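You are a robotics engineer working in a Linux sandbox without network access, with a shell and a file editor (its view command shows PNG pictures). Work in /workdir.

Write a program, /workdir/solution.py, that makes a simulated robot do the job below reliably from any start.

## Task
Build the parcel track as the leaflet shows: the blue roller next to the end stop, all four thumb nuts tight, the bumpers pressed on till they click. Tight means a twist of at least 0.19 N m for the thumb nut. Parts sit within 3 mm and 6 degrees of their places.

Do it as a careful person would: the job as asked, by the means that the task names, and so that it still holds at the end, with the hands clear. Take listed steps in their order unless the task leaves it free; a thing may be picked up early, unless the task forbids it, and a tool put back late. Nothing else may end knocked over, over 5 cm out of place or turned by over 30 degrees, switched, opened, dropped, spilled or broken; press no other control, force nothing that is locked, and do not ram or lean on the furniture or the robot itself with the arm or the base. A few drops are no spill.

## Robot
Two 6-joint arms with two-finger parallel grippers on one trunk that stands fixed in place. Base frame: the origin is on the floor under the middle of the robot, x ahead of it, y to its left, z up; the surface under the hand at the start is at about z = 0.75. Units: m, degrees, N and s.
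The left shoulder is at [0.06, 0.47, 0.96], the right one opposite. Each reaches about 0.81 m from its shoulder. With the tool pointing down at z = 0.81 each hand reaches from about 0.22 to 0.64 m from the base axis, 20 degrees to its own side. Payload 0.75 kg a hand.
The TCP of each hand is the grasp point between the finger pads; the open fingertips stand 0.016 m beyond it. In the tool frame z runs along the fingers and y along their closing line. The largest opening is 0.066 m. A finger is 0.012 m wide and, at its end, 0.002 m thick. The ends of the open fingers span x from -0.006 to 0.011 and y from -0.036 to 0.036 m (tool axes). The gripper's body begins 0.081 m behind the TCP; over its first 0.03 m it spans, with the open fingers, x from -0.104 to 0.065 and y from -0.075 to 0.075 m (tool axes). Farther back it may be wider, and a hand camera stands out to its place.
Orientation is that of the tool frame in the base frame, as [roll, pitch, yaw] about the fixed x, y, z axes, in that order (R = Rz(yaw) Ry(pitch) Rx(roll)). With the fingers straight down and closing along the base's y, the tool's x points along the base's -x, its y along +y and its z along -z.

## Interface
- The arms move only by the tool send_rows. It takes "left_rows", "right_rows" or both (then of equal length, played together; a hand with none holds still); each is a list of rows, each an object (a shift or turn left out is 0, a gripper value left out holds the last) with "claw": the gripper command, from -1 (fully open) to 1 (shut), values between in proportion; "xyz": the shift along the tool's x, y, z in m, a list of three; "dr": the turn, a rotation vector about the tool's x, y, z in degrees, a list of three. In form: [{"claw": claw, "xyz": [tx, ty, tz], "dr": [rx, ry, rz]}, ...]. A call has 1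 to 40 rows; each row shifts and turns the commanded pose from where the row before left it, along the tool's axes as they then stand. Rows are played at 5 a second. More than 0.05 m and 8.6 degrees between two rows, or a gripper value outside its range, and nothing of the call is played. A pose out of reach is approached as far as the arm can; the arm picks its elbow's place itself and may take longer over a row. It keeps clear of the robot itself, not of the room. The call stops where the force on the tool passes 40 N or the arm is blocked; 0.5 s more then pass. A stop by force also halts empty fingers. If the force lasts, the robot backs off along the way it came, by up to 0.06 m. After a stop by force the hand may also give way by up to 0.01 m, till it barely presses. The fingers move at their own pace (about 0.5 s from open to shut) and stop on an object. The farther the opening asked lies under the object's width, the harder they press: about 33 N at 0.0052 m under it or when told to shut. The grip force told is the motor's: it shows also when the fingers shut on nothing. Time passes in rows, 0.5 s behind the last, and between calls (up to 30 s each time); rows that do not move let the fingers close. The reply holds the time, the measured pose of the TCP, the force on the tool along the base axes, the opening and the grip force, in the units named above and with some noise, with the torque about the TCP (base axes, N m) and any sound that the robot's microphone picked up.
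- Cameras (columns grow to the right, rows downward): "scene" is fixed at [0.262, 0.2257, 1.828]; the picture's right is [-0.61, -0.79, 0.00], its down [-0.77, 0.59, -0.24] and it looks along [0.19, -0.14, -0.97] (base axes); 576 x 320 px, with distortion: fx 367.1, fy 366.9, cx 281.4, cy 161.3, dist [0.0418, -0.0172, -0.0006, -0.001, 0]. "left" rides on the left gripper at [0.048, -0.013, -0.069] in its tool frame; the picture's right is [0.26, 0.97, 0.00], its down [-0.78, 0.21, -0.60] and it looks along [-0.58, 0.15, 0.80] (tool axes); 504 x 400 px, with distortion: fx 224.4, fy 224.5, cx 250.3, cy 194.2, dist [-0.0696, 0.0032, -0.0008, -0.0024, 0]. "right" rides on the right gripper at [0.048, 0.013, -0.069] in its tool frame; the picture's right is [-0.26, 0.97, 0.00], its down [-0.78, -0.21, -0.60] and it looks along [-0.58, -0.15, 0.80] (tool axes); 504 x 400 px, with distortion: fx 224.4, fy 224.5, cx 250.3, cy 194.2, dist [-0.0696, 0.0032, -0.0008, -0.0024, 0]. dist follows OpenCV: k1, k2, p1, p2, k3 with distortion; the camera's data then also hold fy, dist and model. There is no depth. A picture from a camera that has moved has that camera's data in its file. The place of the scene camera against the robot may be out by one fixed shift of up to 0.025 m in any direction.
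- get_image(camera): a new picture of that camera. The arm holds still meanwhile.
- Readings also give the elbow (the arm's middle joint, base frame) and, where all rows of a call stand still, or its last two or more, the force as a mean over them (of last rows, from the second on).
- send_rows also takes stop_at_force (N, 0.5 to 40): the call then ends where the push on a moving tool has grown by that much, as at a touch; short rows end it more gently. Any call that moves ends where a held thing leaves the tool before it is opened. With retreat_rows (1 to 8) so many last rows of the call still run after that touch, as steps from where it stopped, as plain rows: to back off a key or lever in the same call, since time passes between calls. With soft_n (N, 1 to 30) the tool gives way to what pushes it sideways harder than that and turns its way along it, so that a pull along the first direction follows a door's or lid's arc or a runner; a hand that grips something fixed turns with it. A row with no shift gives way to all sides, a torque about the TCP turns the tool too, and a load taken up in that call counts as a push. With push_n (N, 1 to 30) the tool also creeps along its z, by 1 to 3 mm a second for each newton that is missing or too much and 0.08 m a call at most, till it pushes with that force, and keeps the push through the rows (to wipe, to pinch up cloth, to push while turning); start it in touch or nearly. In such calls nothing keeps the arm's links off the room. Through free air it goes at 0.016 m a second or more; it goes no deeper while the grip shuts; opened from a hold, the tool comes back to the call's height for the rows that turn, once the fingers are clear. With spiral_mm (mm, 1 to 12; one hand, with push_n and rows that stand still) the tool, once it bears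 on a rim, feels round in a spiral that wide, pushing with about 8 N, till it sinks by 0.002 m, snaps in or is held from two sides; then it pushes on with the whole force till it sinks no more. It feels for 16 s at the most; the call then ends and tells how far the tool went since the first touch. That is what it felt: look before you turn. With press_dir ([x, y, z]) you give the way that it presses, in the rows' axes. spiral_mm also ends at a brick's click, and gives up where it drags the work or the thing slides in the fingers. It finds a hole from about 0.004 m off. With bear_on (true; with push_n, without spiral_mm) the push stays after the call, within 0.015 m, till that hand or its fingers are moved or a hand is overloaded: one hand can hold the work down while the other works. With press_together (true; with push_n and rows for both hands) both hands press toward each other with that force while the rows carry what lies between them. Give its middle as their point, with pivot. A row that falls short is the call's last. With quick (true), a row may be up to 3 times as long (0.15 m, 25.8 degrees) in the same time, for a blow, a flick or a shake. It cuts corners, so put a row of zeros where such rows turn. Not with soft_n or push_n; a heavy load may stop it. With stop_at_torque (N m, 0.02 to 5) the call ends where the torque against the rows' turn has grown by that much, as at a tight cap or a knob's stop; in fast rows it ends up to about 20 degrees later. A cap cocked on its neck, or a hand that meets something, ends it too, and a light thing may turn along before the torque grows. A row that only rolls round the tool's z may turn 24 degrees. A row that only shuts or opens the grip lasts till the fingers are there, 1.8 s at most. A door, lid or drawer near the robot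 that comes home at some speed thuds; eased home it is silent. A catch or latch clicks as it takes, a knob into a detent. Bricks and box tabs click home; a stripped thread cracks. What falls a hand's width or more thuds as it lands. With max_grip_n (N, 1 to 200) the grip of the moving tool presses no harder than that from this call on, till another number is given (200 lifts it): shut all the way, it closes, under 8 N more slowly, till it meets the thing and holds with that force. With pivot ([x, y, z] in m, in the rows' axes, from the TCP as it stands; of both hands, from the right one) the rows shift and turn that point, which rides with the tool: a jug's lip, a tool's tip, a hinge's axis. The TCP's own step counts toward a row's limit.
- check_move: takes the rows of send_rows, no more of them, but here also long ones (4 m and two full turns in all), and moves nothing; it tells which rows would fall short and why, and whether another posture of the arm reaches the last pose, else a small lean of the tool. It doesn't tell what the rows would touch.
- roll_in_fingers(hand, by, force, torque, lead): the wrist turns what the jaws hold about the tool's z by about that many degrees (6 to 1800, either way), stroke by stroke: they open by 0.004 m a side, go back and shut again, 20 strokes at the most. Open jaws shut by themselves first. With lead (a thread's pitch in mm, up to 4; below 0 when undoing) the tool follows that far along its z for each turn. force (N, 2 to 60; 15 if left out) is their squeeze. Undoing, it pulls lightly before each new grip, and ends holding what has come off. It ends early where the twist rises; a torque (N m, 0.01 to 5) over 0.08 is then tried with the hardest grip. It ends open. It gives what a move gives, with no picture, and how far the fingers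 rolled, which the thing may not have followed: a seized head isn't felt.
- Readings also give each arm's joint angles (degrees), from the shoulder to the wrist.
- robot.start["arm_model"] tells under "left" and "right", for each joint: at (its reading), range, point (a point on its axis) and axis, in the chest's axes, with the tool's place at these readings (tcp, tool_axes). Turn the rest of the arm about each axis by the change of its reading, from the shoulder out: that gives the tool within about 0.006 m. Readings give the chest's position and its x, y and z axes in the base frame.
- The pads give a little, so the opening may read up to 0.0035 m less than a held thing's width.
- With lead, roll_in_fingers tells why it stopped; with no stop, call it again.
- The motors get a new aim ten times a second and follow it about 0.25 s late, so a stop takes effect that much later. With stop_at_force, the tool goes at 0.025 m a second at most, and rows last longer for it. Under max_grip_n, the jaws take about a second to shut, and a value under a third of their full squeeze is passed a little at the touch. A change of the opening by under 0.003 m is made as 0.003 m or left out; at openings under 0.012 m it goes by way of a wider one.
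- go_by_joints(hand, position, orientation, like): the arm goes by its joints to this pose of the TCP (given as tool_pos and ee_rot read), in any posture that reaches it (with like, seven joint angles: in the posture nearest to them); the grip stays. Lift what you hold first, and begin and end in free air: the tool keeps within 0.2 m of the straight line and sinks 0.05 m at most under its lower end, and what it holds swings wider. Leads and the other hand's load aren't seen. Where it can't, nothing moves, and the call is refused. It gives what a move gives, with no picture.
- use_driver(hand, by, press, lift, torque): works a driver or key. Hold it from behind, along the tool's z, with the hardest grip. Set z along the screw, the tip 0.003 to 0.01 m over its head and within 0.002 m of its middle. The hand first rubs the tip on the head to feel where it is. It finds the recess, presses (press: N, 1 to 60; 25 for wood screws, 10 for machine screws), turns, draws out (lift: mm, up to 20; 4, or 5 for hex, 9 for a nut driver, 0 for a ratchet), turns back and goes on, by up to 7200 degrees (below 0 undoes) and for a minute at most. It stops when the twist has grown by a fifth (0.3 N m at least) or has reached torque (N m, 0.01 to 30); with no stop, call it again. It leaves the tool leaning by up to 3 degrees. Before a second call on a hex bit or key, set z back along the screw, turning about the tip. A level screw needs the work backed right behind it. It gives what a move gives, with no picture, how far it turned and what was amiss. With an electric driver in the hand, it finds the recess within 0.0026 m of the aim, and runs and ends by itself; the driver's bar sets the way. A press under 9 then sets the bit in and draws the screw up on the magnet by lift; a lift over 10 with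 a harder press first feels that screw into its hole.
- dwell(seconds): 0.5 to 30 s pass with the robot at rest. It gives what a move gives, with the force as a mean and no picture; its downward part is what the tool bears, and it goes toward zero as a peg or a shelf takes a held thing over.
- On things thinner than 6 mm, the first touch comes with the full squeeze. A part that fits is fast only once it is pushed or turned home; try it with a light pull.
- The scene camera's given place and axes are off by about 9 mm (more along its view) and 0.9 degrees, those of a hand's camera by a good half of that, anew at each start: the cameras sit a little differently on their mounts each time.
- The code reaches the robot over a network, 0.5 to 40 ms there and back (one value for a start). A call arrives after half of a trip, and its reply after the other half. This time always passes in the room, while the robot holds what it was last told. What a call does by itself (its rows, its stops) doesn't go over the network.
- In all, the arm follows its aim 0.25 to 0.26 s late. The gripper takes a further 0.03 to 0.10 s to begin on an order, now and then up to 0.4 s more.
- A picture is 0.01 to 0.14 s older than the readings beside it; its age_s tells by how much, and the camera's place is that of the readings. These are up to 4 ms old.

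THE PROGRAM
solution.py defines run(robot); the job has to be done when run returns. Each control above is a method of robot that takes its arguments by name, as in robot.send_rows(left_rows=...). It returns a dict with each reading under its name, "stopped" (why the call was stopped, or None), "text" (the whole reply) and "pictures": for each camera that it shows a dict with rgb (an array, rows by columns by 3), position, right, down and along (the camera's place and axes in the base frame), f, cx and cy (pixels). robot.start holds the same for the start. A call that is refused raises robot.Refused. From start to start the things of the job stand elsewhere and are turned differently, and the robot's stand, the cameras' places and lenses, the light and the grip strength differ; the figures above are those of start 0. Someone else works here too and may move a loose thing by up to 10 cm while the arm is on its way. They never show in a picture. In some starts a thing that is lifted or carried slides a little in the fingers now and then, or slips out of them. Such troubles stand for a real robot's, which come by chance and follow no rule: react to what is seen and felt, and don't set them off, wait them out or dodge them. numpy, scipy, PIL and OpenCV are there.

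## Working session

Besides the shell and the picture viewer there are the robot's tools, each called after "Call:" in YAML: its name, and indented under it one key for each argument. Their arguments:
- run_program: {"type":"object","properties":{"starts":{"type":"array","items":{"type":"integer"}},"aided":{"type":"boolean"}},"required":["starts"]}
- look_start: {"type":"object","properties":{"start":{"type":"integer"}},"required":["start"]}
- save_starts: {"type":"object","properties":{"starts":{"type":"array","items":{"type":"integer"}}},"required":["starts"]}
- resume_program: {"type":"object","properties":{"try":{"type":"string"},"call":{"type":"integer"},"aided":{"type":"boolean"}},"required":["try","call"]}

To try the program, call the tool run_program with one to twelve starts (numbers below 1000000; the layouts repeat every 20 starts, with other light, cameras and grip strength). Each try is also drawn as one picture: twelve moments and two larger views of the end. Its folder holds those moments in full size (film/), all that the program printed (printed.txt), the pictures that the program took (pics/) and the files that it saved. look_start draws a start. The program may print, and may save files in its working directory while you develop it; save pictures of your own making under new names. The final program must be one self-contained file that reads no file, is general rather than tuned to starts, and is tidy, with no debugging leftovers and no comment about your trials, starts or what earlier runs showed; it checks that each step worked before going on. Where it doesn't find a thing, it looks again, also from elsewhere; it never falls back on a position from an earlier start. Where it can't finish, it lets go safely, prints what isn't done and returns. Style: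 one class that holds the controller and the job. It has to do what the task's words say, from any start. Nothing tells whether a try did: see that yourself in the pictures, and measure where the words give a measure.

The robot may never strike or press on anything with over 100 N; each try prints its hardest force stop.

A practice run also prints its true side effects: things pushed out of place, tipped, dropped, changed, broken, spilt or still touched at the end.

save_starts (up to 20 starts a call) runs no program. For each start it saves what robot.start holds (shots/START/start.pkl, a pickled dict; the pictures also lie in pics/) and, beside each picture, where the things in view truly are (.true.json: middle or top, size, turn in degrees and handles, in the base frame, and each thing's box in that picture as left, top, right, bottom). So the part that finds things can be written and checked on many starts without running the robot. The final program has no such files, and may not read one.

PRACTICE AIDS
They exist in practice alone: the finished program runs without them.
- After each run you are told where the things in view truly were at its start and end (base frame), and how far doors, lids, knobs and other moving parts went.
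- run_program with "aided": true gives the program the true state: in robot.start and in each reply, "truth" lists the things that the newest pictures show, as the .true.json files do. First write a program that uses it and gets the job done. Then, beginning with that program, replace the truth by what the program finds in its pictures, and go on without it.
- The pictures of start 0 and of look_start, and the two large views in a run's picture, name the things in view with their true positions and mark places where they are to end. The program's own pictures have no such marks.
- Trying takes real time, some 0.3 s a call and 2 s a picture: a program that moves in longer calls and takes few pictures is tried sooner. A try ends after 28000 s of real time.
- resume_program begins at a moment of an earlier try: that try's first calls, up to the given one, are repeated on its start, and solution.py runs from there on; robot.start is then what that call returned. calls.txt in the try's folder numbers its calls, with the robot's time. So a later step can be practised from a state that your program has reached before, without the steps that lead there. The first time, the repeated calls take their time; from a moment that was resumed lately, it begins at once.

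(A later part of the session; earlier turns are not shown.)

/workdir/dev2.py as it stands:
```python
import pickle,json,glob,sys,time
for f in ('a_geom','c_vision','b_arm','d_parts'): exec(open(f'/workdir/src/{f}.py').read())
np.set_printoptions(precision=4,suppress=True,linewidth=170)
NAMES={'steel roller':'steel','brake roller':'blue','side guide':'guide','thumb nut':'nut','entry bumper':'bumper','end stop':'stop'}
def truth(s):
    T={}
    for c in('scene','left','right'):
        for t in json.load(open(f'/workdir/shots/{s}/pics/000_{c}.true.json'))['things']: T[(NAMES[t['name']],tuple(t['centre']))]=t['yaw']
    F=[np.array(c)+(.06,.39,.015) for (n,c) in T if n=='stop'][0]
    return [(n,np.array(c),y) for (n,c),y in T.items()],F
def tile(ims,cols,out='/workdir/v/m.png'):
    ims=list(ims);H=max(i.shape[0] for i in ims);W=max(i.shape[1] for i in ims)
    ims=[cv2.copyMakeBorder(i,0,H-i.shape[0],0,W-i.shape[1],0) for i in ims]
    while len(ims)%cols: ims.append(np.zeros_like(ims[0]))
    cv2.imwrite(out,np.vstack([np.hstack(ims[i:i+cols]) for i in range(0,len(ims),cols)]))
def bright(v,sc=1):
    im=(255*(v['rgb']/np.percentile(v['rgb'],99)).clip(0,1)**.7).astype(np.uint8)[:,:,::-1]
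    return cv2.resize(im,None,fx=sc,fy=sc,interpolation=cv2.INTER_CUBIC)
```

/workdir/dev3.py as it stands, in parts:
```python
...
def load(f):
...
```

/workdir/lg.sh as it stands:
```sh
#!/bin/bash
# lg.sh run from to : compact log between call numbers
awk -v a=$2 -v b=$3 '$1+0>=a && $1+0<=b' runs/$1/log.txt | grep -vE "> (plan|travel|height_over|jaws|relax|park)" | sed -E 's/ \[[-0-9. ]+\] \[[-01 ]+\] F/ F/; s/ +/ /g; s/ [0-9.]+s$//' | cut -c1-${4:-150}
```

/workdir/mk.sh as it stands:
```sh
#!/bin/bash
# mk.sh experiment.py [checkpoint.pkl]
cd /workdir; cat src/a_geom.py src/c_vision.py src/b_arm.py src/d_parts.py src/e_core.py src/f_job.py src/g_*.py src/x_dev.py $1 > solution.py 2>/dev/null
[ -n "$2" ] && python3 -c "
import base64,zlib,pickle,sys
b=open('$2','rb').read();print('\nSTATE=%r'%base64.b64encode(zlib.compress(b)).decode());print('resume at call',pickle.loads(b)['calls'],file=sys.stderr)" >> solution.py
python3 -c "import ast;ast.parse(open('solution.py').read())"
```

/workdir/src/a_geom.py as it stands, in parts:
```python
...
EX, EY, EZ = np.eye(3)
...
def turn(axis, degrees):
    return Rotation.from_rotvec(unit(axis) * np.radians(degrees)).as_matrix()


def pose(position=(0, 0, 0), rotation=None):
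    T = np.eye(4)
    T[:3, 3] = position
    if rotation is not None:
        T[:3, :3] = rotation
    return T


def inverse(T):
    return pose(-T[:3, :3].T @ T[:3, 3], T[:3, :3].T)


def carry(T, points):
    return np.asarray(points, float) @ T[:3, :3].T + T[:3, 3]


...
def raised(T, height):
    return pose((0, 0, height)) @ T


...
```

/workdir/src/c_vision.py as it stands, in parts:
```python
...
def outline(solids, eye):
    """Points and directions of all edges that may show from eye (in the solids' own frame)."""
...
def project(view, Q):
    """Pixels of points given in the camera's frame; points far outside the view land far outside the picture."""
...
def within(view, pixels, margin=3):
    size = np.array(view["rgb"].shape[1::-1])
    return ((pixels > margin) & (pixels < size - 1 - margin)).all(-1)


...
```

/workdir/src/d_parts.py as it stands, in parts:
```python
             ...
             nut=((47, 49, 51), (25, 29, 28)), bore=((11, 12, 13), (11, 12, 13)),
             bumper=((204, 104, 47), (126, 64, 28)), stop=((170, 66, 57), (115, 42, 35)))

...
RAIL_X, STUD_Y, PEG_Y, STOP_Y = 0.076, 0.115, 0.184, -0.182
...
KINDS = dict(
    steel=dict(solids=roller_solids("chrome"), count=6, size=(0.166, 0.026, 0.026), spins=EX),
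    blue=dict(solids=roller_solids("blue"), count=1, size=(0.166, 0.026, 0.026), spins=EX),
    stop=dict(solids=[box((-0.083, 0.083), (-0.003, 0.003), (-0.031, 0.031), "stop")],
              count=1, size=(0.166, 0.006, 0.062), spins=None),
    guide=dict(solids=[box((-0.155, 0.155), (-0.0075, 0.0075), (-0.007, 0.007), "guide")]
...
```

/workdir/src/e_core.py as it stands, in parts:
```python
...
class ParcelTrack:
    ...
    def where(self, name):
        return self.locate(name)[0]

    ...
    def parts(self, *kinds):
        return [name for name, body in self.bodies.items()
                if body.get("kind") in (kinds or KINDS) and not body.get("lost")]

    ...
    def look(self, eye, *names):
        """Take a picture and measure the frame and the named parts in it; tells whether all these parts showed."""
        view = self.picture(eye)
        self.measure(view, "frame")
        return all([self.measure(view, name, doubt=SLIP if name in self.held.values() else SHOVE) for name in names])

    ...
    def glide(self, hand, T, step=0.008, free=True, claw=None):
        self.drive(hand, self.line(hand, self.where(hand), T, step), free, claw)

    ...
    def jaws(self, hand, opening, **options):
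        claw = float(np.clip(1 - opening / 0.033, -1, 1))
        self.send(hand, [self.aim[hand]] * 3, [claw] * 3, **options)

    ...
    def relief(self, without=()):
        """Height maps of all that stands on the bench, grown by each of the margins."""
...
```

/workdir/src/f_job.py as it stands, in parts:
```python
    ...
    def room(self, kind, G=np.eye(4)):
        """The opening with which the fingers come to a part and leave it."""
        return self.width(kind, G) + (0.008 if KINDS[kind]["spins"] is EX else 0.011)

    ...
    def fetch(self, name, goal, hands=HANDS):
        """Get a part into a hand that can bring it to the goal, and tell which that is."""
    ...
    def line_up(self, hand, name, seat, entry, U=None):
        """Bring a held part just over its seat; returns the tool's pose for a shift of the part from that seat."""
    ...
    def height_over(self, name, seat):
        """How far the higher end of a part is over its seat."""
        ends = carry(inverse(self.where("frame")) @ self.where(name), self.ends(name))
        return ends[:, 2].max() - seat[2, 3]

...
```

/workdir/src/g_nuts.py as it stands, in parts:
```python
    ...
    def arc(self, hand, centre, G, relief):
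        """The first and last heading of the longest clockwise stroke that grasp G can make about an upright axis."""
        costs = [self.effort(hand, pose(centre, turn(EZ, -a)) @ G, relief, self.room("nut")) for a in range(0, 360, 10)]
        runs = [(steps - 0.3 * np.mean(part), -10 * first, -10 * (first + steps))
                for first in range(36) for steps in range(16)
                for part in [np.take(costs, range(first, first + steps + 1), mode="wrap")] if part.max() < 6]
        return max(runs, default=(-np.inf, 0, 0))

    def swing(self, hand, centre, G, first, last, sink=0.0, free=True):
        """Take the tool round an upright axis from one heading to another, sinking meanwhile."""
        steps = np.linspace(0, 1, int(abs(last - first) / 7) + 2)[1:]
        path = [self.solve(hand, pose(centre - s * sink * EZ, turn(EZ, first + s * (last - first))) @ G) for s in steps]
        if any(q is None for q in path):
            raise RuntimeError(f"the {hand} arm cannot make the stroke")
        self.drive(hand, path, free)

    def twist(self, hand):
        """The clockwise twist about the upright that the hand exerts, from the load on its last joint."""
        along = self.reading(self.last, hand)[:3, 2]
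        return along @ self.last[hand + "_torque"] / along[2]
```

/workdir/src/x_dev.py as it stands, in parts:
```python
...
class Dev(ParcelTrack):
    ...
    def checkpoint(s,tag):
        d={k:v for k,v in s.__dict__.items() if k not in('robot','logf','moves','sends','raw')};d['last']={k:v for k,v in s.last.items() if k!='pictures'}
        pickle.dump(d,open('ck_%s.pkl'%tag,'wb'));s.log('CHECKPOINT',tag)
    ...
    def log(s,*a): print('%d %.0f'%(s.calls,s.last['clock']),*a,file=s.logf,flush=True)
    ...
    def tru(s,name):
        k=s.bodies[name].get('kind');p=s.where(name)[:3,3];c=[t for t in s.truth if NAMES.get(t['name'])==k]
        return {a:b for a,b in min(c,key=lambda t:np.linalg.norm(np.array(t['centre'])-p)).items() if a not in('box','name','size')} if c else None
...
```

```bash
cd /workdir; python3 fake.py 5 2>&1 | grep -A1 "line" | grep -v "^--" | tail -8;  ./lg.sh 014_start7 36 260 130 | grep -vE "frame ok|offset" | head -120
```

```text
    t=time.time();experiment(s);print(time.time()-t,s.robot.start['clock'],s.last['clock'],s.calls)
  File "<string>", line 1451, in experiment
  File "<string>", line 1448, in do
  File "<string>", line 1429, in f
  File "<string>", line 1342, in insert
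  File "<string>", line 881, in glide
  File "<string>", line 877, in line
RuntimeError: the left arm cannot reach there
36 74 > spot
36 74 v016 s stop 1 ok 0.66 37 [-4.3 6.4 -1.3|0.1 0.0 0.1] far 1.1 [ 3.7 3. -0. ]
36 74 v016 s guide 1 ok 0.87 119 [-0.2 1.4 0.6|0.0 0.1 0.1] far 0.3 [4.4 1.6 0. ]
36 74 v016 s guide 2 ok 0.93 141 [2.9 0.5 -1.7|0.0 -0.2 -2.7] far 0.9 [ 4.4 1. -0. ]
36 74 v016 s blue 1 ok 0.79 65 [0.3 -1.0 -0.1|-0.0 -0.0 0.2] far 0.2 [2.5 2.5 0. ]
36 74 v016 s bumper 1 ok 1.00 26 [-1.0 0.9 -0.1|-0.0 -0.0 -0.0] far 0.2 [ 3.7 4. -0. ]
36 74 v016 s bumper 2 ok 1.00 29 [0.8 0.7 0.0|-0.0 -0.0 0.0] far 0.1 [2.8 4.4 0. ]
36 74 v016 s nut 1 ok 0.78 21 [0.1 2.3 -0.2|0.0 -0.0 0.0] far 0.3 [ 3.3 2.1 -0. ]
36 74 v016 s nut 2 ok 0.76 26 [0.4 1.7 -0.1|0.0 -0.0 0.0] far 0.2 [ 3.7 1.5 -0. ]
36 74 v016 s nut 3 ok 0.79 26 [-0.8 -0.3 -0.0|-0.0 -0.0 -0.0] far 0.1 [ 4.1 1.7 -0. ]
36 74 v016 s nut 4 ok 0.77 27 [0.1 -0.3 -0.1|0.0 -0.0 0.0] far 0.0 [ 3.9 2.2 -0. ]
36 74 frame [463.8 -38.1 804.0|0.0 0.0 0.1]
36 74 CHECKPOINT prep
36 74 > fetch stop 1
36 74 plan 0.0 grasp [ 2. 0. 29.] tool z [ 0. 0. -1.] q [ 9. 16. 120. -4. 45. 14.]
36 74 > pick right stop 1
37 80 drive r 11 [-0.3 -0.6 -0.6|-0.1 -0.1 -0.2] F [-2.5, -1.0, 1.3]
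38 80 v017 r stop 1 ok 0.72 113 [1.6 -2.6 0.7|-0.4 -0.2 -0.0] far 1.8 [ 4.1 0.5 -0.1]
38 80 > grip right stop 1
39 82 drive r 2 [-0.9 0.2 -0.6|-0.0 0.2 0.1] F [1.4, 0.6, 3.2]
40 83 drive r 5 [-0.0 -1.1 0.4|-0.1 0.2 -0.2] F [1.6, 0.0, 2.4]
41 85 op 0.005 31.3 F [2.8, 0.5, 8.8] [-0.01, 0.38, 0.03] at [ 0.4066 -0.43 0.8177]
42 86 drive r 4 [-1.4 0.0 -1.6|-0.1 0.3 0.3] F [-0.8, 0.5, -6.8]
42 86 > insert right stop 1 0.026 0
42 86 > thread right stop 1 0.026 0.005
42 86 > line_up right stop 1 0.026
43 90 drive r 12 [0.2 -0.8 -1.2|-0.1 0.2 0.1] F [-7.4, -5.0, -1.8]
44 90 v018 r stop 1 ok 0.97 81 [0.2 -0.3 -4.4|0.7 -1.3 0.2] far 1.3 SHIFTED [ 3.5 2.2 -5.7]
45 91 drive r 2 [-0.0 -0.8 -0.8|-0.1 0.1 0.1] F [-8.2, -4.7, -0.8]
46 91 v019 r stop 1 ok 0.94 93 [-0.0 -0.1 -0.5|0.0 0.1 -0.1] far 0.5 [ 3.7 2.2 -6.1]
47 93 drive r 4 [0.2 -0.5 0.9|-0.1 -0.0 -0.0] F [1.5, 0.8, 2.5]
48 93 v020 r stop 1 ok 0.97 94 [-0.1 -0.1 -0.1|-0.0 0.3 -0.0] far 0.4 [ 3.7 1.6 -5.8]
48 93 height 18.6
49 96 drive r 7 [0.0 -0.5 -0.5|0.2 -0.1 -0.2] F [1.9, 1.0, 2.0]
49 96 > release right stop 1
50 97 op 0.005 31.7 F [-1.4, 0.1, -1.9] [0.17, -0.08, 0.01] at [ 0.4663 -0.2196 0.8412]
51 98 op 0.018 0.0 F [4.0, 2.7, -0.3] [-0.17, 0.13, -0.01] at [ 0.4669 -0.2193 0.8412]
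52 100 drive r 6 [-0.6 -0.4 -1.0|-0.0 0.1 0.2] F [1.3, -0.2, -5.9]
53 100 v021 r stop 1 ok 0.89 126 [-0.3 -0.1 -1.1|-0.0 -0.4 -0.1] far 0.7 [ 3.1 2. -1.1]
53 100 TRUTH {'centre': [0.46, -0.222, 0.809], 'yaw': -90.0, 'tilt': 0, 'foot_top_z': [0.778, 0.84]} est [ -0.3 -182.1 3.9]
53 100 CHECKPOINT stop
53 100 > fetch guide 1
53 100 plan 6.8 grasp [-30. 0. 12.] tool z [ 0. -0.64 -0.77] q [-55. 41. 95. -65. 25. 99.]
53 100 plan 3.2 grasp [-3. 0. 13.] tool z [-0. 0.5 -0.87] q [ 51. 34. 104. 44. 26. -74.]
53 100 > pick right guide 1
54 108 drive r 31 [0.6 -0.6 2.7|0.3 -0.2 -0.3] F [1.1, 1.0, 3.3]
55 108 v022 r guide 1 ok 0.98 155 [-0.1 0.5 0.1|-0.1 -0.2 -0.3] far 1.3 [3.4 1.4 0.1]
55 108 > grip right guide 1
56 110 drive r 3 [0.6 0.4 0.0|-0.1 -0.0 0.1] F [-3.2, -5.0, 2.7]
57 112 drive r 5 [0.8 0.5 0.8|-0.2 0.1 -0.2] F [0.9, -0.6, 3.3]
58 113 op 0.0143 31.8 F [1.8, -0.1, 5.9] [-0.22, 0.18, 0.21] at [ 0.3257 -0.051 0.7788]
59 115 drive r 4 [-0.9 1.4 -1.9|-0.1 0.1 0.1] F [0.1, -0.4, -6.0]
59 115 > insert right guide 1 0.0235 0.014
59 115 > thread right guide 1 0.0095 0.005
59 115 > line_up right guide 1 0.0095
60 120 drive r 20 [-1.0 -0.4 -4.6|-0.1 0.3 0.1] F [-12.6, -8.6, -0.6]
61 120 v023 r guide 1 ok 0.96 129 [0.1 -0.3 -0.5|0.1 -0.1 -0.0] far 0.5 [3.3 3.2 0.8]
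62 122 drive r 2 [2.4 0.7 3.9|0.3 -0.7 -0.0] F [1.2, 0.5, 2.2]
63 122 drive r 1 [-1.3 -0.3 -2.0|0.1 0.3 -0.0] F [0.6, 0.0, 1.0]
64 123 drive r 1 [-0.4 0.2 -3.7|0.0 0.4 -0.1] F [7.2, 4.7, -0.2]
65 124 drive r 1 [-1.0 -0.7 -4.0|-0.2 0.5 0.1] F [3.4, 3.2, -4.2]
66 125 drive r 1 [-0.5 -0.4 -1.0|-0.2 0.2 0.1] F [6.5, 3.6, -4.0]
67 125 v024 r guide 1 ok 0.98 122 [0.0 -0.1 -0.1|-0.0 0.0 0.0] far 0.4 [2.9 3.6 1.1]
68 128 drive r 4 [1.3 0.8 8.0|0.7 -0.1 -0.1] F [4.2, 1.6, 11.8]
69 128 v025 r guide 1 ok 0.99 117 [-0.0 -0.2 0.1|-0.8 0.0 -0.0] far 0.4 [3.6 3. 1.1]
69 128 height 9.2
70 129 drive r 2 [-0.0 -0.0 1.2|0.1 -0.2 0.0] F [15.3, 11.2, -4.0]
71 131 drive r 2 [1.6 0.1 3.6|0.2 -0.5 -0.3] F [-3.5, -3.0, -0.3]
72 132 drive r 1 [-0.5 0.5 1.3|0.3 0.2 -0.2] F [-8.4, -5.6, -0.6]
73 132 drive r 1 [-0.9 -0.6 -0.5|-0.1 0.2 0.1] F [-6.7, -6.1, 0.8]
74 133 drive r 1 [1.4 0.7 0.4|0.0 -0.3 0.1] F [-1.4, -0.7, 0.3]
75 134 drive r 1 [0.2 0.6 0.5|-0.0 0.1 0.1] F [12.9, 9.2, -3.5]
76 136 drive r 4 [1.7 2.5 8.8|0.9 -0.5 0.1] F [2.3, 0.0, 7.5]
77 136 v026 r guide 1 ok 0.93 110 [-0.0 -0.2 0.1|-0.9 -0.0 -0.0] far 0.7 [3.7 3.1 0.8]
77 136 height 9.9
78 138 drive r 2 [-1.0 -0.7 1.5|0.0 0.3 0.1] F [16.5, 12.3, -3.8]
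79 139 drive r 2 [-1.7 -0.9 -2.9|-0.3 0.4 0.3] F [-11.3, -7.2, 0.7]
80 140 drive r 1 [0.9 0.3 -1.4|0.1 -0.1 -0.3] F [1.3, 1.7, -5.4]
81 141 drive r 1 [1.2 1.0 1.9|0.3 -0.3 -0.3] F [8.3, 6.0, -5.2]
82 142 drive r 1 [-0.1 0.2 2.5|0.1 0.2 -0.3] F [-10.9, -7.8, -1.4]
83 144 drive r 4 [1.6 1.0 6.0|0.5 -0.3 -0.4] F [-3.0, -1.6, 3.9]
84 144 v027 r guide 1 ok 0.98 123 [0.0 0.0 -0.1|0.7 -0.0 0.0] far 0.4 [3.1 2.7 1.2]
84 144 height 9.9
85 146 drive r 3 [-0.8 0.6 0.2|-0.2 0.2 -0.1] F [-0.5, -0.5, -4.9]
86 146 drive r 1 [0.2 0.9 -0.0|-0.0 -0.3 -0.0] F [-13.0, -8.6, -1.0]
87 148 drive r 4 [0.9 2.0 8.9|0.7 -0.3 0.0] F [-2.9, -2.7, 7.4]
88 148 v028 r guide 1 ok 0.91 107 [-0.0 -0.2 0.1|-0.7 -0.0 -0.0] far 0.7 [2.9 2.7 0.8]
88 148 height 10.0
89 150 drive r 2 [-0.9 -0.4 -0.4|-0.1 -0.1 0.1] F [15.3, 11.7, -3.7]
90 151 drive r 1 [-0.6 -0.7 -1.5|0.0 -0.1 0.3] F [5.6, 3.7, 0.3]
91 152 drive r 1 [-0.5 -1.1 -2.0|-0.1 0.1 -0.2] F [-1.9, -1.1, 0.0]
92 153 drive r 1 [-0.5 -1.0 -2.1|-0.1 0.2 -0.3] F [-4.3, -3.5, -0.7]
93 154 drive r 1 [-1.3 -0.7 -1.4|-0.1 0.2 0.1] F [-12.6, -8.0, -1.2]
94 155 drive r 1 [-1.2 -0.7 -1.3|-0.1 0.2 0.1] F [-10.8, -7.5, -0.4]
95 156 drive r 3 [0.8 0.7 2.4|0.2 -0.3 0.1] F [1.6, 0.9, 3.3]
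96 156 v029 r guide 1 ok 0.93 109 [-0.0 -0.1 0.0|-0.1 -0.0 -0.0] far 0.5 [3.4 2.4 1.5]
96 156 height 4.0
97 158 drive r 2 [-0.0 0.4 1.2|0.1 -0.2 0.3] F [-11.1, -7.2, 0.7]
97 158 > release right guide 1
98 159 op 0.0143 31.9 F [0.4, -1.3, -2.6] [0.08, -0.04, -0.09] at [ 0.5399 -0.0396 0.8406]
99 160 op 0.0262 0.0 F [-3.4, -3.3, -1.4] [0.0, -0.13, -0.09] at [ 0.5399 -0.0396 0.8409]
100 162 drive r 6 [0.1 1.1 3.4|0.2 -0.0 0.1] F [0.6, 1.4, -5.1]
101 162 v030 r guide 1 ok 0.92 135 [-1.1 -0.6 1.3|-0.1 -1.0 -0.1] far 1.2 [3.3 0.5 1.2]
101 162 TRUTH {'centre': [0.535, -0.039, 0.811], 'yaw': -90.0, 'tilt': 0, 'foot_top_z': [0.804, 0.818]} est [74.9 -0.6 8.2]
101 162 CHECKPOINT g1
101 162 > fetch guide 2
101 162 plan 1.1 grasp [-1. 0. 13.] tool z [ 0.04 -0.34 -0.94] q [-71. 45. 79. -4. 38. 21.]
101 162 plan 0.7 grasp [ 2. 0. 12.] tool z [ 0. 0. -1.] q [ 68. 35. 97. -4. 49. -24.]
101 162 > pick right guide 2
102 168 drive r 19 [2.7 2.3 0.2|0.3 -0.2 -0.2] F [0.8, 1.3, 3.4]
103 168 v031 r guide 2 ok 0.99 183 [-0.4 0.3 0.4|0.1 -0.1 -0.2] far 1.0 [3.6 1.2 0. ]
103 168 > grip right guide 2
104 169 drive r 2 [1.8 1.7 0.7|0.2 -0.1 -0.2] F [0.8, 2.1, 3.0]
105 170 drive r 1 [1.2 0.6 1.4|0.1 -0.1 0.1] F [4.1, 8.4, -4.2]
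106 172 drive r 5 [0.6 1.2 0.6|0.1 -0.2 -0.1] F [0.9, 0.6, 3.8]
107 173 drive r 1 [-0.3 -0.3 -1.2|-0.3 0.0 -0.0] F [-0.6, -2.8, 1.7]
108 174 op 0.0143 31.7 F [-2.4, -2.8, 5.5] [0.15, -0.02, 0.04] at [ 0.2369 -0.0667 0.7752]
109 176 drive r 4 [-1.2 -1.3 -1.7|-0.5 0.4 0.4] F [-0.6, -0.5, -5.8]
109 176 > insert right guide 2 0.0235 0.004
109 176 > thread right guide 2 0.0195 0.005
```

```bash
cd /workdir && cat > t33.py <<'E'
from dev3 import *
s,v=load('runs/014_start7/v018.pkl');n='stop 1';C=inverse(s.where(v['name']));T=s.where(n)
print(s.bodies[n]['pose'],carry(inverse(T),s.where(v['name'])[:3,3]))
im=bright(v,3)
for z,c in((0,(0,255,0)),(-.0055,(0,255,255))):
    P=outline(KINDS['stop']['solids'],np.zeros(3))[0];uv=project(v,carry(C@raised(T,z),P))
    for p in uv[within(v,uv)]: cv2.circle(im,tuple(np.round(((p+.5)*3-.5)*16).astype(int)),20,c,-1,cv2.LINE_AA,4)
cv2.imwrite('v/m.png',im[::-1,::-1][400:,500:1400])
E
python3 t33.py; ./lg.sh 014_start11 36 260 130 | grep -E "height|TRUTH|BELIEVE|TEXT|SHIFT|> (thread|hand_o)"; ./lg.sh 014_start7 109 260 130 | grep -E "height|TRUTH|BELIEVE|TEXT|SHIFT"
```

```text
[[-1.      0.     -0.      0.0025]
 [ 0.      1.      0.0004  0.    ]
 [ 0.      0.0004 -1.      0.0288]
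 [ 0.      0.      0.      1.    ]] [-0.0482  0.0134  0.1068]
45 90 > thread right stop 1 0.026 0.005
53 100 height 22.8
60 107 height 22.2
65 112 height 18.0
70 120 TRUTH {'centre': [0.61, -0.222, 0.809], 'yaw': -90.0, 'tilt': 0, 'foot_top_z': [0.778, 0.84]} est [ 0.3 -182.3 3.5]
77 141 > hand_over left right guide 1
89 169 > thread right guide 1 0.0095 0.005
98 180 height 2.6
103 186 TRUTH {'centre': [0.687, -0.04, 0.811], 'yaw': -90.0, 'tilt': 0, 'foot_top_z': [0.804, 0.818]} est [75.9 -0.1 8.8]
112 201 > thread right guide 2 0.0195 0.005
122 212 height 9.4
127 218 TRUTH {'centre': [0.534, -0.041, 0.811], 'yaw': -90.0, 'tilt': 0, 'foot_top_z': [0.804, 0.818]} est [-76.5 -0. 7.8]
116 185 height 9.6
121 191 TRUTH {'centre': [0.384, -0.04, 0.811], 'yaw': -90.0, 'tilt': 0, 'foot_top_z': [0.804, 0.818]} est [-76.7 -0.8 7.7]
```

View /workdir/v/m.png

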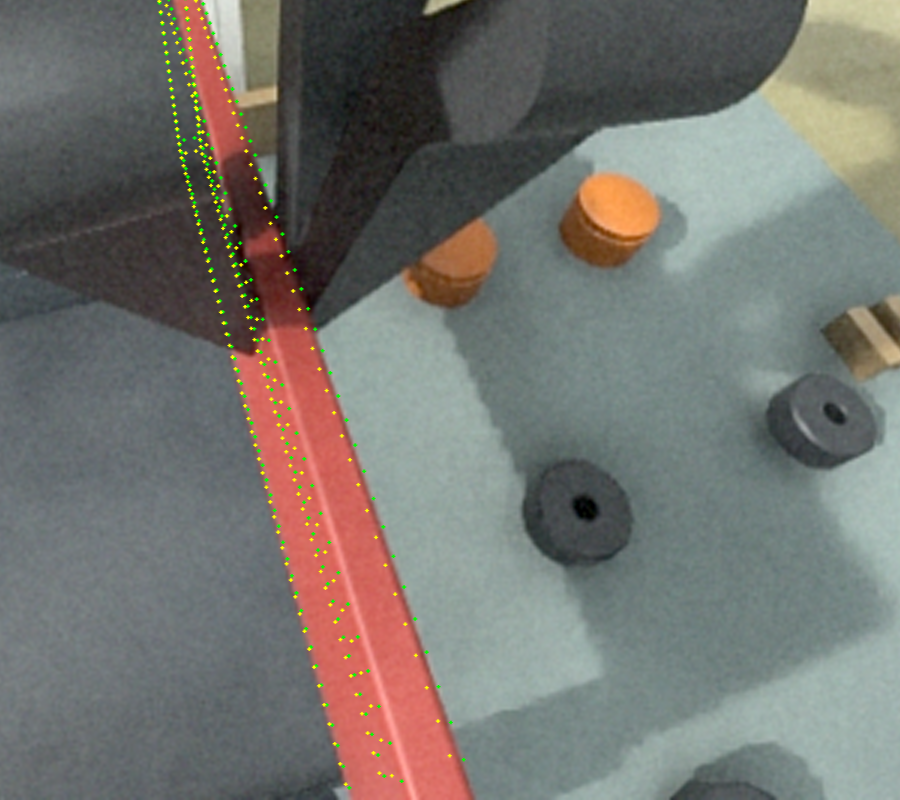

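```bash
cd /workdir && sed -i 's/stop=((170, 66, 57), (115, 42, 35)))/stop=((155, 60, 51), (135, 50, 42)))/' src/d_parts.py && cat > e8.py <<'E'
def experiment(s):
    F=s.where('frame');h='right'
    seat=pose((-RAIL_X,-STUD_Y,0.023));entry=.0095
    n=max(s.parts('nut'),key=lambda n:s.where(n)[1,3]-s.where(n)[0,3])
    h=s.fetch(n,F@raised(seat,entry),['right']);b=s.bodies[n]
    G=inverse(b['pose']);c=carry(F,seat[:3,3])
    sc,a0,a1=s.arc(h,c,G,s.relief());s.log('arc',sc,a0,a1,'G',G[:3,2:].T)
    over=s.line_up(h,n,seat,entry,pose(c,turn(EZ,a0)))
    def rep(tag):
        s.look(h,n);t=s.tru(n);s.log(tag,'h %.1f'%(s.height_over(n,seat)*1e3),'true',np.round((np.array(t['centre'])-[.384,-.155,.827])*1e3,1),t['yaw'],t['tilt'],'F',s.last[h+'_contact_force'],'tw %.2f'%s.twist(h),'op',s.opening[h],s.last[h+'_gripper_force'])
    rep('above');s.checkpoint('nut')
    for z in(.011,.008,.005,.002):
        s.glide(h,over(z),.003,free=False);rep('down %g'%z)
    G=inverse(b['pose']);G=pose(rotation=turn(EZ,0))@G
    for k in range(10):
        c=s.where(n)[:3,3].copy();c[:2]=carry(s.where('frame'),seat[:3,3])[:2]
        s.swing(h,c-(0,0,.002 if k==0 else 0),G,a0,a1,.0005,free=False);rep('stroke %d'%k)
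        s.jaws(h,s.room('nut'));rep('open')
        s.swing(h,s.where(n)[:3,3]*(0,0,1)+c*(1,1,0),G,a1,a0);s.jaws(h,0,max_grip_n=15);rep('shut')
E
./mk.sh e8.py runs/014_start7/ck_g2.pkl; tail -2 runs/014_start7/calls.txt
```

```text
122 198.5 s send_rows
123 198.5 s get_imageresume at call 123
```

Call:
resume_program:
  try: "runs/014_start7"
  call: 123
  aided: true

```text
start 7: the program ran to its end; ended at 372 s after 89 calls; force stops 0; side effects: rt nut10 is still touched; picture: runs/015_start7/film.png
truly, at the start (base frame, m): steel roller middle [0.449, 0.295, 0.771], turned 0.0 degrees; steel roller middle [0.245, 0.295, 0.771], turned 0.0 degrees; steel roller middle [0.5, 0.295, 0.771], turned 0.0 degrees; steel roller middle [0.296, 0.295, 0.771], turned 0.0 degrees; steel roller middle [0.551, 0.295, 0.771], turned 0.0 degrees; steel roller middle [0.398, 0.295, 0.771], turned 0.0 degrees; brake roller middle [0.347, 0.295, 0.771], turned 0.0 degrees; end stop middle [0.4, -0.43, 0.789], turned -90.0 degrees; side guide middle [0.322, -0.05, 0.765], turned -90.0 degrees; side guide middle [0.234, -0.07, 0.765], turned -83.0 degrees; entry bumper middle [0.515, -0.3, 0.769], turned -90.0 degrees; thumb nut middle [0.43, -0.3, 0.767], turned -90.0 degrees; thumb nut middle [0.432, -0.385, 0.767], turned 170.0 degrees; entry bumper middle [0.515, -0.362, 0.769], turned -90.0 degrees; thumb nut middle [0.355, -0.3, 0.767], turned -90.0 degrees; thumb nut middle [0.321, -0.382, 0.767], turned 34.0 degrees
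truly, at the end (base frame, m): steel roller middle [0.449, 0.295, 0.771], turned -1.0 degrees; steel roller middle [0.245, 0.295, 0.771], turned -1.0 degrees; steel roller middle [0.5, 0.295, 0.771], turned -1.0 degrees; steel roller middle [0.296, 0.295, 0.771], turned -1.0 degrees; steel roller middle [0.551, 0.295, 0.771], turned -1.0 degrees; steel roller middle [0.398, 0.295, 0.771], turned -1.0 degrees; brake roller middle [0.347, 0.295, 0.771], turned -1.0 degrees; end stop middle [0.46, -0.222, 0.809], turned -90.0 degrees; side guide middle [0.536, -0.039, 0.811], turned -90.0 degrees; side guide middle [0.384, -0.04, 0.811], turned -90.0 degrees; entry bumper middle [0.515, -0.3, 0.769], turned -90.0 degrees; thumb nut middle [0.43, -0.3, 0.767], turned -90.0 degrees; thumb nut middle [0.432, -0.385, 0.767], turned 170.0 degrees; entry bumper middle [0.515, -0.362, 0.769], turned -90.0 degrees; thumb nut middle [0.385, -0.155, 0.829], turned -75.0 degrees; thumb nut middle [0.321, -0.382, 0.767], turned 34.0 degrees
```

```bash
cd /workdir; d=$(ls runs | tail -1); ./lg.sh $d 0 999 170 | grep -vE "frame ok|offset|  height| op 0.[0-9]* [0-9.]* F .* at" | head -120
```

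```text
123 198 > fetch nut 2
123 198 plan 0.2 grasp [ 2. 0. 12.] tool z [ 0. 0. -1.] q [ 31. 22. 121. -4. 38. 7.]
123 198 > pick right nut 2
124 203 drive r 16 [0.9 2.5 1.2|0.2 -0.0 0.1] F [-3.6, -2.1, 2.4]
125 203 v037 r nut 2 ok 0.70 70 [0.2 0.3 -0.1|-0.0 -0.0 -0.0] far 0.4 [ 3. 1.1 -0. ]
125 203 > grip right nut 2
126 205 drive r 2 [1.0 -0.0 -0.4|-0.0 0.3 0.2] F [1.9, 1.1, 2.9]
127 206 drive r 5 [0.2 -0.4 -0.2|-0.2 0.2 -0.1] F [1.0, 1.1, 3.2]
129 210 drive r 4 [-1.2 0.1 -0.4|0.0 0.3 0.2] F [-0.4, -1.0, -4.6]
129 210 arc 14.925235481489667 -240 -390 G [[-0.0002 -0. -1. ]
 [ 0.0025 0. 0.0113]]
129 210 > line_up right nut 2 0.0095
130 216 drive r 30 [-1.1 -0.4 -0.9|0.1 -0.1 0.1] F [0.5, -0.2, 2.0]
131 216 v038 r nut 2 ok 0.53 54 [0.2 -0.5 0.8|0.6 0.4 0.0] far 0.9 [4. 1.6 0. ]
132 218 drive r 3 [-0.1 -0.6 -1.3|-0.0 0.1 0.1] F [-1.7, -3.4, 2.4]
133 218 v039 r nut 2 ok 0.58 58 [-0.0 -0.0 0.0|0.0 0.1 -0.0] far 0.2 [3.8 1.1 0.5]
134 218 v040 r nut 2 ok 0.53 52 [0.0 -0.0 0.0|-0.0 0.0 -0.0] far 0.2 [3.8 1.2 0.5]
134 218 height 13.5
134 218 above h 13.5 true [ 0. 1. 13.] 0.0 1 F [-1.7, -3.4, 2.4] tw -0.00 op 0.0248 32.0
134 218 CHECKPOINT nut
135 220 drive r 1 [0.4 -0.3 -1.1|-0.2 0.0 0.0] F [0.8, -0.4, 1.8]
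136 220 v041 r nut 2 ok 0.50 50 [0.0 -0.0 0.0|-0.0 0.0 -0.0] far 0.2 [4.1 1.3 0.1]
136 220 height 10.1
136 220 down 0.011 h 10.1 true [ 0. 1. 10.] 0.0 1 F [0.8, -0.4, 1.8] tw 0.02 op 0.0248 32.4
137 221 drive r 1 [0.3 0.5 1.5|0.1 0.1 -0.2] F [-0.4, -1.3, 2.2]
138 221 v042 r nut 2 ok 0.57 56 [0.0 -0.0 0.0|-0.0 -0.0 -0.0] far 0.2 [4. 1.1 0.7]
138 221 height 9.7
138 221 down 0.008 h 9.7 true [0. 2. 9.] 0.0 1 F [-0.4, -1.3, 2.2] tw 0.03 op 0.0248 31.4
139 223 drive r 2 [1.1 0.4 3.2|0.1 -0.0 -0.3] F [0.5, 1.1, 10.7]
140 223 v043 r nut 2 ok 0.53 53 [-0.0 -0.0 0.0|-0.0 0.0 -0.0] far 0.2 [3.9 1.1 0.5]
140 223 height 8.5
140 223 down 0.005 h 8.5 true [1. 2. 8.] 0.0 0 F [0.5, 1.1, 10.7] tw -0.01 op 0.0248 31.6
141 225 drive r 3 [1.2 -0.1 5.9|0.1 -0.0 -0.2] F [-2.9, -4.0, 13.2]
142 225 v044 r nut 2 ok 0.58 57 [-0.0 -0.0 0.0|-0.0 -0.0 -0.0] far 0.3 [3.9 1.6 0.1]
142 225 height 8.1
142 225 down 0.002 h 8.1 true [1. 1. 8.] 0.0 0 F [-2.9, -4.0, 13.2] tw -0.04 op 0.0248 32.0
143 230 drive r 22 [1.8 -1.6 -0.3|-0.2 0.1 0.2] F [1.7, 1.7, -3.7]
144 230 v045 r frame NO 0.36 27 [0.4 -1.3 -0.4|-0.2 -0.1 0.0] far 0.9
144 230 v045 r nut 2 ok 0.74 71 [-0.7 0.3 -1.9|-0.1 0.2 0.0] far 0.5 SHIFTED [ 2.8 0.6 -1.8]
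144 230 height 4.3
144 230 stroke 0 h 4.3 true [1. 0. 6.] -158.0 0 F [1.7, 1.7, -3.7] tw 0.09 op 0.0245 32.4
146 232 v046 r nut 2 ok 0.82 88 [-0.6 -0.5 0.9|-0.4 -0.8 -0.0] far 1.4 SHIFTED [ 2.4 2.4 -0.6]
146 232 height 5.5
146 232 open h 5.5 true [1. 0. 6.] -158.0 0 F [8.0, 6.4, -2.5] tw 0.04 op 0.0355 0.1
147 238 drive r 22 [0.9 0.4 -0.2|0.1 -0.1 0.2] F [5.1, 4.7, -4.0]
149 240 v047 r nut 2 ok 0.58 58 [-1.4 1.1 1.3|-3.8 -1.8 -0.1] far 1.3 SHIFTED [ 3. 1.7 -0.7]
149 240 height 6.2
149 240 shut h 6.2 true [1. 0. 6.] -159.0 0 F [4.6, 4.2, 0.5] tw 0.01 op 0.0248 15.8
150 245 drive r 22 [0.3 -0.9 -0.4|-0.0 0.2 0.0] F [3.1, 1.9, 0.5]
151 245 v048 r nut 2 ok 0.69 67 [0.3 -0.1 -1.2|-1.7 -2.8 -0.0] far 0.5 SHIFTED [ 2.7 2.1 -1.5]
151 245 height 3.7
151 245 stroke 1 h 3.7 true [1. 0. 5.] 50.0 0 F [3.1, 1.9, 0.5] tw 0.07 op 0.0248 15.2
153 247 v049 r nut 2 ok 0.85 88 [-0.2 0.1 0.0|-0.2 -0.0 0.0] far 0.8 [ 2.6 2.1 -1.1]
153 247 height 4.0
153 247 open h 4.0 true [1. 0. 5.] 50.0 0 F [3.0, 3.4, -2.7] tw 0.01 op 0.0357 0.2
154 253 drive r 22 [1.1 -0.7 -0.5|0.0 -0.3 -0.2] F [7.0, 7.3, -2.7]
156 254 v050 r nut 2 ok 0.54 54 [-0.6 0.7 2.0|0.5 0.3 0.0] far 0.6 SHIFTED [2.9 1.6 0.1]
156 254 height 5.1
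156 254 shut h 5.1 true [1. 0. 5.] 50.0 0 F [5.5, 5.4, -0.3] tw -0.02 op 0.0248 15.6
157 260 drive r 22 [-0.7 -0.3 -1.3|-0.2 0.4 0.5] F [4.6, 4.1, 0.2]
158 260 v051 r nut 2 ok 0.69 64 [0.4 -0.4 -1.9|-0.1 0.2 -0.0] far 0.5 SHIFTED [ 2.7 2. -2.1]
158 260 height 2.9
158 260 stroke 2 h 2.9 true [1. 0. 5.] -102.0 0 F [4.6, 4.1, 0.2] tw 0.09 op 0.0245 15.4
160 262 v052 r nut 2 ok 0.83 85 [-1.4 -0.4 -0.1|0.5 0.7 -0.0] far 1.9 SHIFTED [ 2.5 2.4 -1.3]
160 262 height 3.9
160 262 open h 3.9 true [1. 0. 5.] -102.0 0 F [7.2, 7.1, -2.8] tw 0.07 op 0.0355 0.2
161 267 drive r 22 [0.9 -0.1 0.0|-0.0 -0.1 -0.1] F [6.7, 6.2, -2.7]
163 269 v053 r nut 2 NO 0.38 37 [-0.3 0.1 -0.0|-0.0 -0.0 0.0] far 1.2 [ 3.3 2.9 -1.9]
163 269 height 3.3
163 269 shut h 3.3 true [1. 0. 5.] -102.0 0 F [5.2, 6.5, 0.9] tw 0.02 op 0.0245 15.9
164 275 drive r 22 [0.4 -1.2 0.8|0.0 0.2 0.1] F [5.8, 6.1, 0.0]
165 275 v054 r frame NO 0.38 29 [0.4 -1.3 -0.4|-0.2 -0.1 0.0] far 0.9
165 275 v054 r nut 2 ok 0.74 70 [0.1 1.0 0.2|-1.1 -1.2 -0.1] far 1.6 SHIFTED [ 3. 0.6 -1.3]
165 275 height 2.9
165 275 stroke 3 h 2.9 true [1. 0. 4.] 108.0 0 F [5.8, 6.1, 0.0] tw 0.08 op 0.0245 15.7
167 276 v055 r nut 2 ok 0.70 72 [-0.3 -0.3 -0.0|0.0 0.0 0.0] far 1.8 [ 2.9 2.2 -0.9]
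167 276 height 3.2
167 276 open h 3.2 true [1. 0. 4.] 107.0 0 F [6.6, 6.2, -2.9] tw 0.01 op 0.0355 0.0
168 282 drive r 22 [0.4 0.3 0.4|0.0 0.1 -0.1] F [5.9, 5.7, -3.1]
170 284 v056 r nut 2 NO 0.39 39 [-0.2 0.1 0.1|0.0 0.1 0.0] far 1.4 [ 3.1 2.1 -1.5]
170 284 height 2.6
170 284 shut h 2.6 true [1. 0. 4.] 106.0 0 F [6.1, 7.1, -0.5] tw 0.04 op 0.0245 15.8
171 290 drive r 22 [0.3 -1.1 0.3|-0.1 0.4 0.2] F [6.4, 5.4, -1.1]
172 290 v057 r nut 2 ok 0.68 68 [0.3 0.0 0.1|0.1 -0.0 0.0] far 1.5 [ 2.3 1.8 -2. ]
172 290 height 2.1
172 290 stroke 4 h 2.1 true [1. 0. 4.] -44.0 0 F [6.4, 5.4, -1.1] tw 0.04 op 0.0245 15.6
174 291 v058 r nut 2 ok 0.80 85 [0.2 0.0 0.1|0.0 0.1 0.0] far 1.0 [ 2.5 1.8 -1.7]
174 291 height 2.4
174 291 open h 2.4 true [1. 0. 4.] -44.0 0 F [5.7, 5.1, -2.5] tw 0.02 op 0.0355 0.0
175 297 drive r 22 [-0.3 -0.2 0.1|0.0 0.0 0.1] F [6.2, 6.8, -2.0]
177 298 v059 r nut 2 ok 0.55 51 [-0.5 0.1 1.2|-0.7 -0.1 -0.0] far 0.8 SHIFTED [ 2.7 1.8 -0.8]
177 298 height 3.2
177 298 shut h 3.2 true [1. 0. 4.] -44.0 0 F [2.6, 1.8, -3.1] tw 0.09 op 0.0245 15.4
178 304 drive r 22 [-0.2 -0.6 -1.1|-0.1 0.3 0.2] F [5.0, 5.6, -0.1]
179 304 v060 r nut 2 ok 0.66 64 [-0.0 0.0 -0.3|-0.0 -0.1 -0.0] far 1.0 [ 2.7 2.2 -0.5]
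179 304 height 2.5
179 304 stroke 5 h 2.5 true [1. 0. 3.] 166.0 0 F [5.0, 5.6, -0.1] tw 0.12 op 0.0245 15.6
181 306 v061 r nut 2 ok 0.83 88 [-0.0 0.1 -0.2|-0.1 -0.0 0.0] far 1.1 [ 2.7 2.1 -0.4]
181 306 height 2.6
181 306 open h 2.6 true [1. 0. 3.] 166.0 0 F [6.1, 4.9, -3.0] tw 0.02 op 0.0355 0.1
182 311 drive r 22 [0.6 1.0 0.3|0.0 0.1 -0.1] F [7.0, 6.8, -2.7]
184 313 v062 r nut 2 ok 0.54 53 [0.6 -0.9 -0.6|-4.7 -2.5 -0.2] far 0.8 SHIFTED [ 2.6 2. -0.4]
184 313 height 3.7
184 313 shut h 3.7 true [1. 0. 3.] 165.0 0 F [6.8, 6.9, -0.1] tw -0.03 op 0.0245 15.6
185 319 drive r 22 [0.8 -1.2 0.3|0.1 -0.1 0.3] F [7.6, 6.9, -0.7]
186 319 v063 r frame NO 0.37 40 [0.5 -0.5 0.1|-0.0 0.0 -0.1] far 0.5
186 319 v063 r nut 2 ok 0.79 77 [0.1 -0.1 -0.6|-2.5 -4.1 -0.0] far 0.6 SHIFTED [ 3.1 1.1 -1.5]
186 319 height 1.5
186 319 stroke 6 h 1.5 true [1. 0. 3.] 15.0 0 F [7.6, 6.9, -0.7] tw 0.05 op 0.0245 15.9
188 321 v064 r nut 2 ok 0.82 86 [0.4 -0.4 0.1|0.1 -0.2 0.1] far 2.4 [ 2.2 2.5 -1.1]
188 321 height 2.0
188 321 open h 2.0 true [1. 0. 3.] 15.0 0 F [4.8, 5.0, -1.9] tw 0.05 op 0.0355 0.0
189 326 drive r 22 [0.9 -0.0 0.5|0.1 -0.0 0.1] F [6.2, 7.5, -2.9]
191 328 v065 r nut 2 ok 0.54 53 [-0.5 0.7 0.8|-4.0 -1.8 -0.3] far 0.8 SHIFTED [ 2.7 1.9 -0.6]
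191 328 height 3.4
191 328 shut h 3.4 true [1. 0. 3.] 15.0 0 F [6.0, 5.0, 0.2] tw 0.02 op 0.0245 15.8
192 334 drive r 22 [-0.4 -0.7 -0.1|-0.0 0.1 -0.0] F [4.7, 6.4, -0.1]
193 334 v066 r nut 2 ok 0.71 66 [0.4 -0.2 -1.1|-2.6 -4.2 -0.1] far 0.7 SHIFTED [ 3. 2. -2.6]
193 334 height 0.4
193 334 stroke 7 h 0.4 true [1. 0. 3.] -135.0 0 F [4.7, 6.4, -0.1] tw 0.07 op 0.0245 15.8
```

```bash
cd /workdir && grep -E "stroke [89]|shut" runs/015_start7/log.txt | tail -4 | cut -c1-130; cat > t34.py <<'E'
import cv2,numpy as np,sys
ims=[]
for n in sys.argv[2:]:
    i=cv2.imread('runs/%s/v%03d.jpg'%(sys.argv[1],int(n)));ims.append(i[300:700,330:730])
while len(ims)%4: ims.append(ims[0]*0)
cv2.imwrite('v/m.png',np.vstack([np.hstack(ims[i:i+4]) for i in range(0,len(ims),4)]))
E
python3 t34.py 015_start7 37 38 44 45 46 47 48 53
```

```text
200 349 stroke 8 h 0.2 true [1. 0. 2.] 75.0 0 F [6.2, 6.6, 0.8] tw 0.08 op 0.0245 15.4
205 358 shut h 1.8 true [1. 0. 2.] 75.0 0 F [4.7, 5.9, -0.1] tw 0.01 op 0.0245 15.6
207 363 stroke 9 h 0.8 true [1. 0. 2.] -75.0 0 F [7.7, 6.0, 0.0] tw 0.06 op 0.0245 16.0
212 372 shut h 2.4 true [1. 0. 2.] -75.0 0 F [2.9, 2.2, -2.1] tw 0.05 op 0.0245 15.9
```

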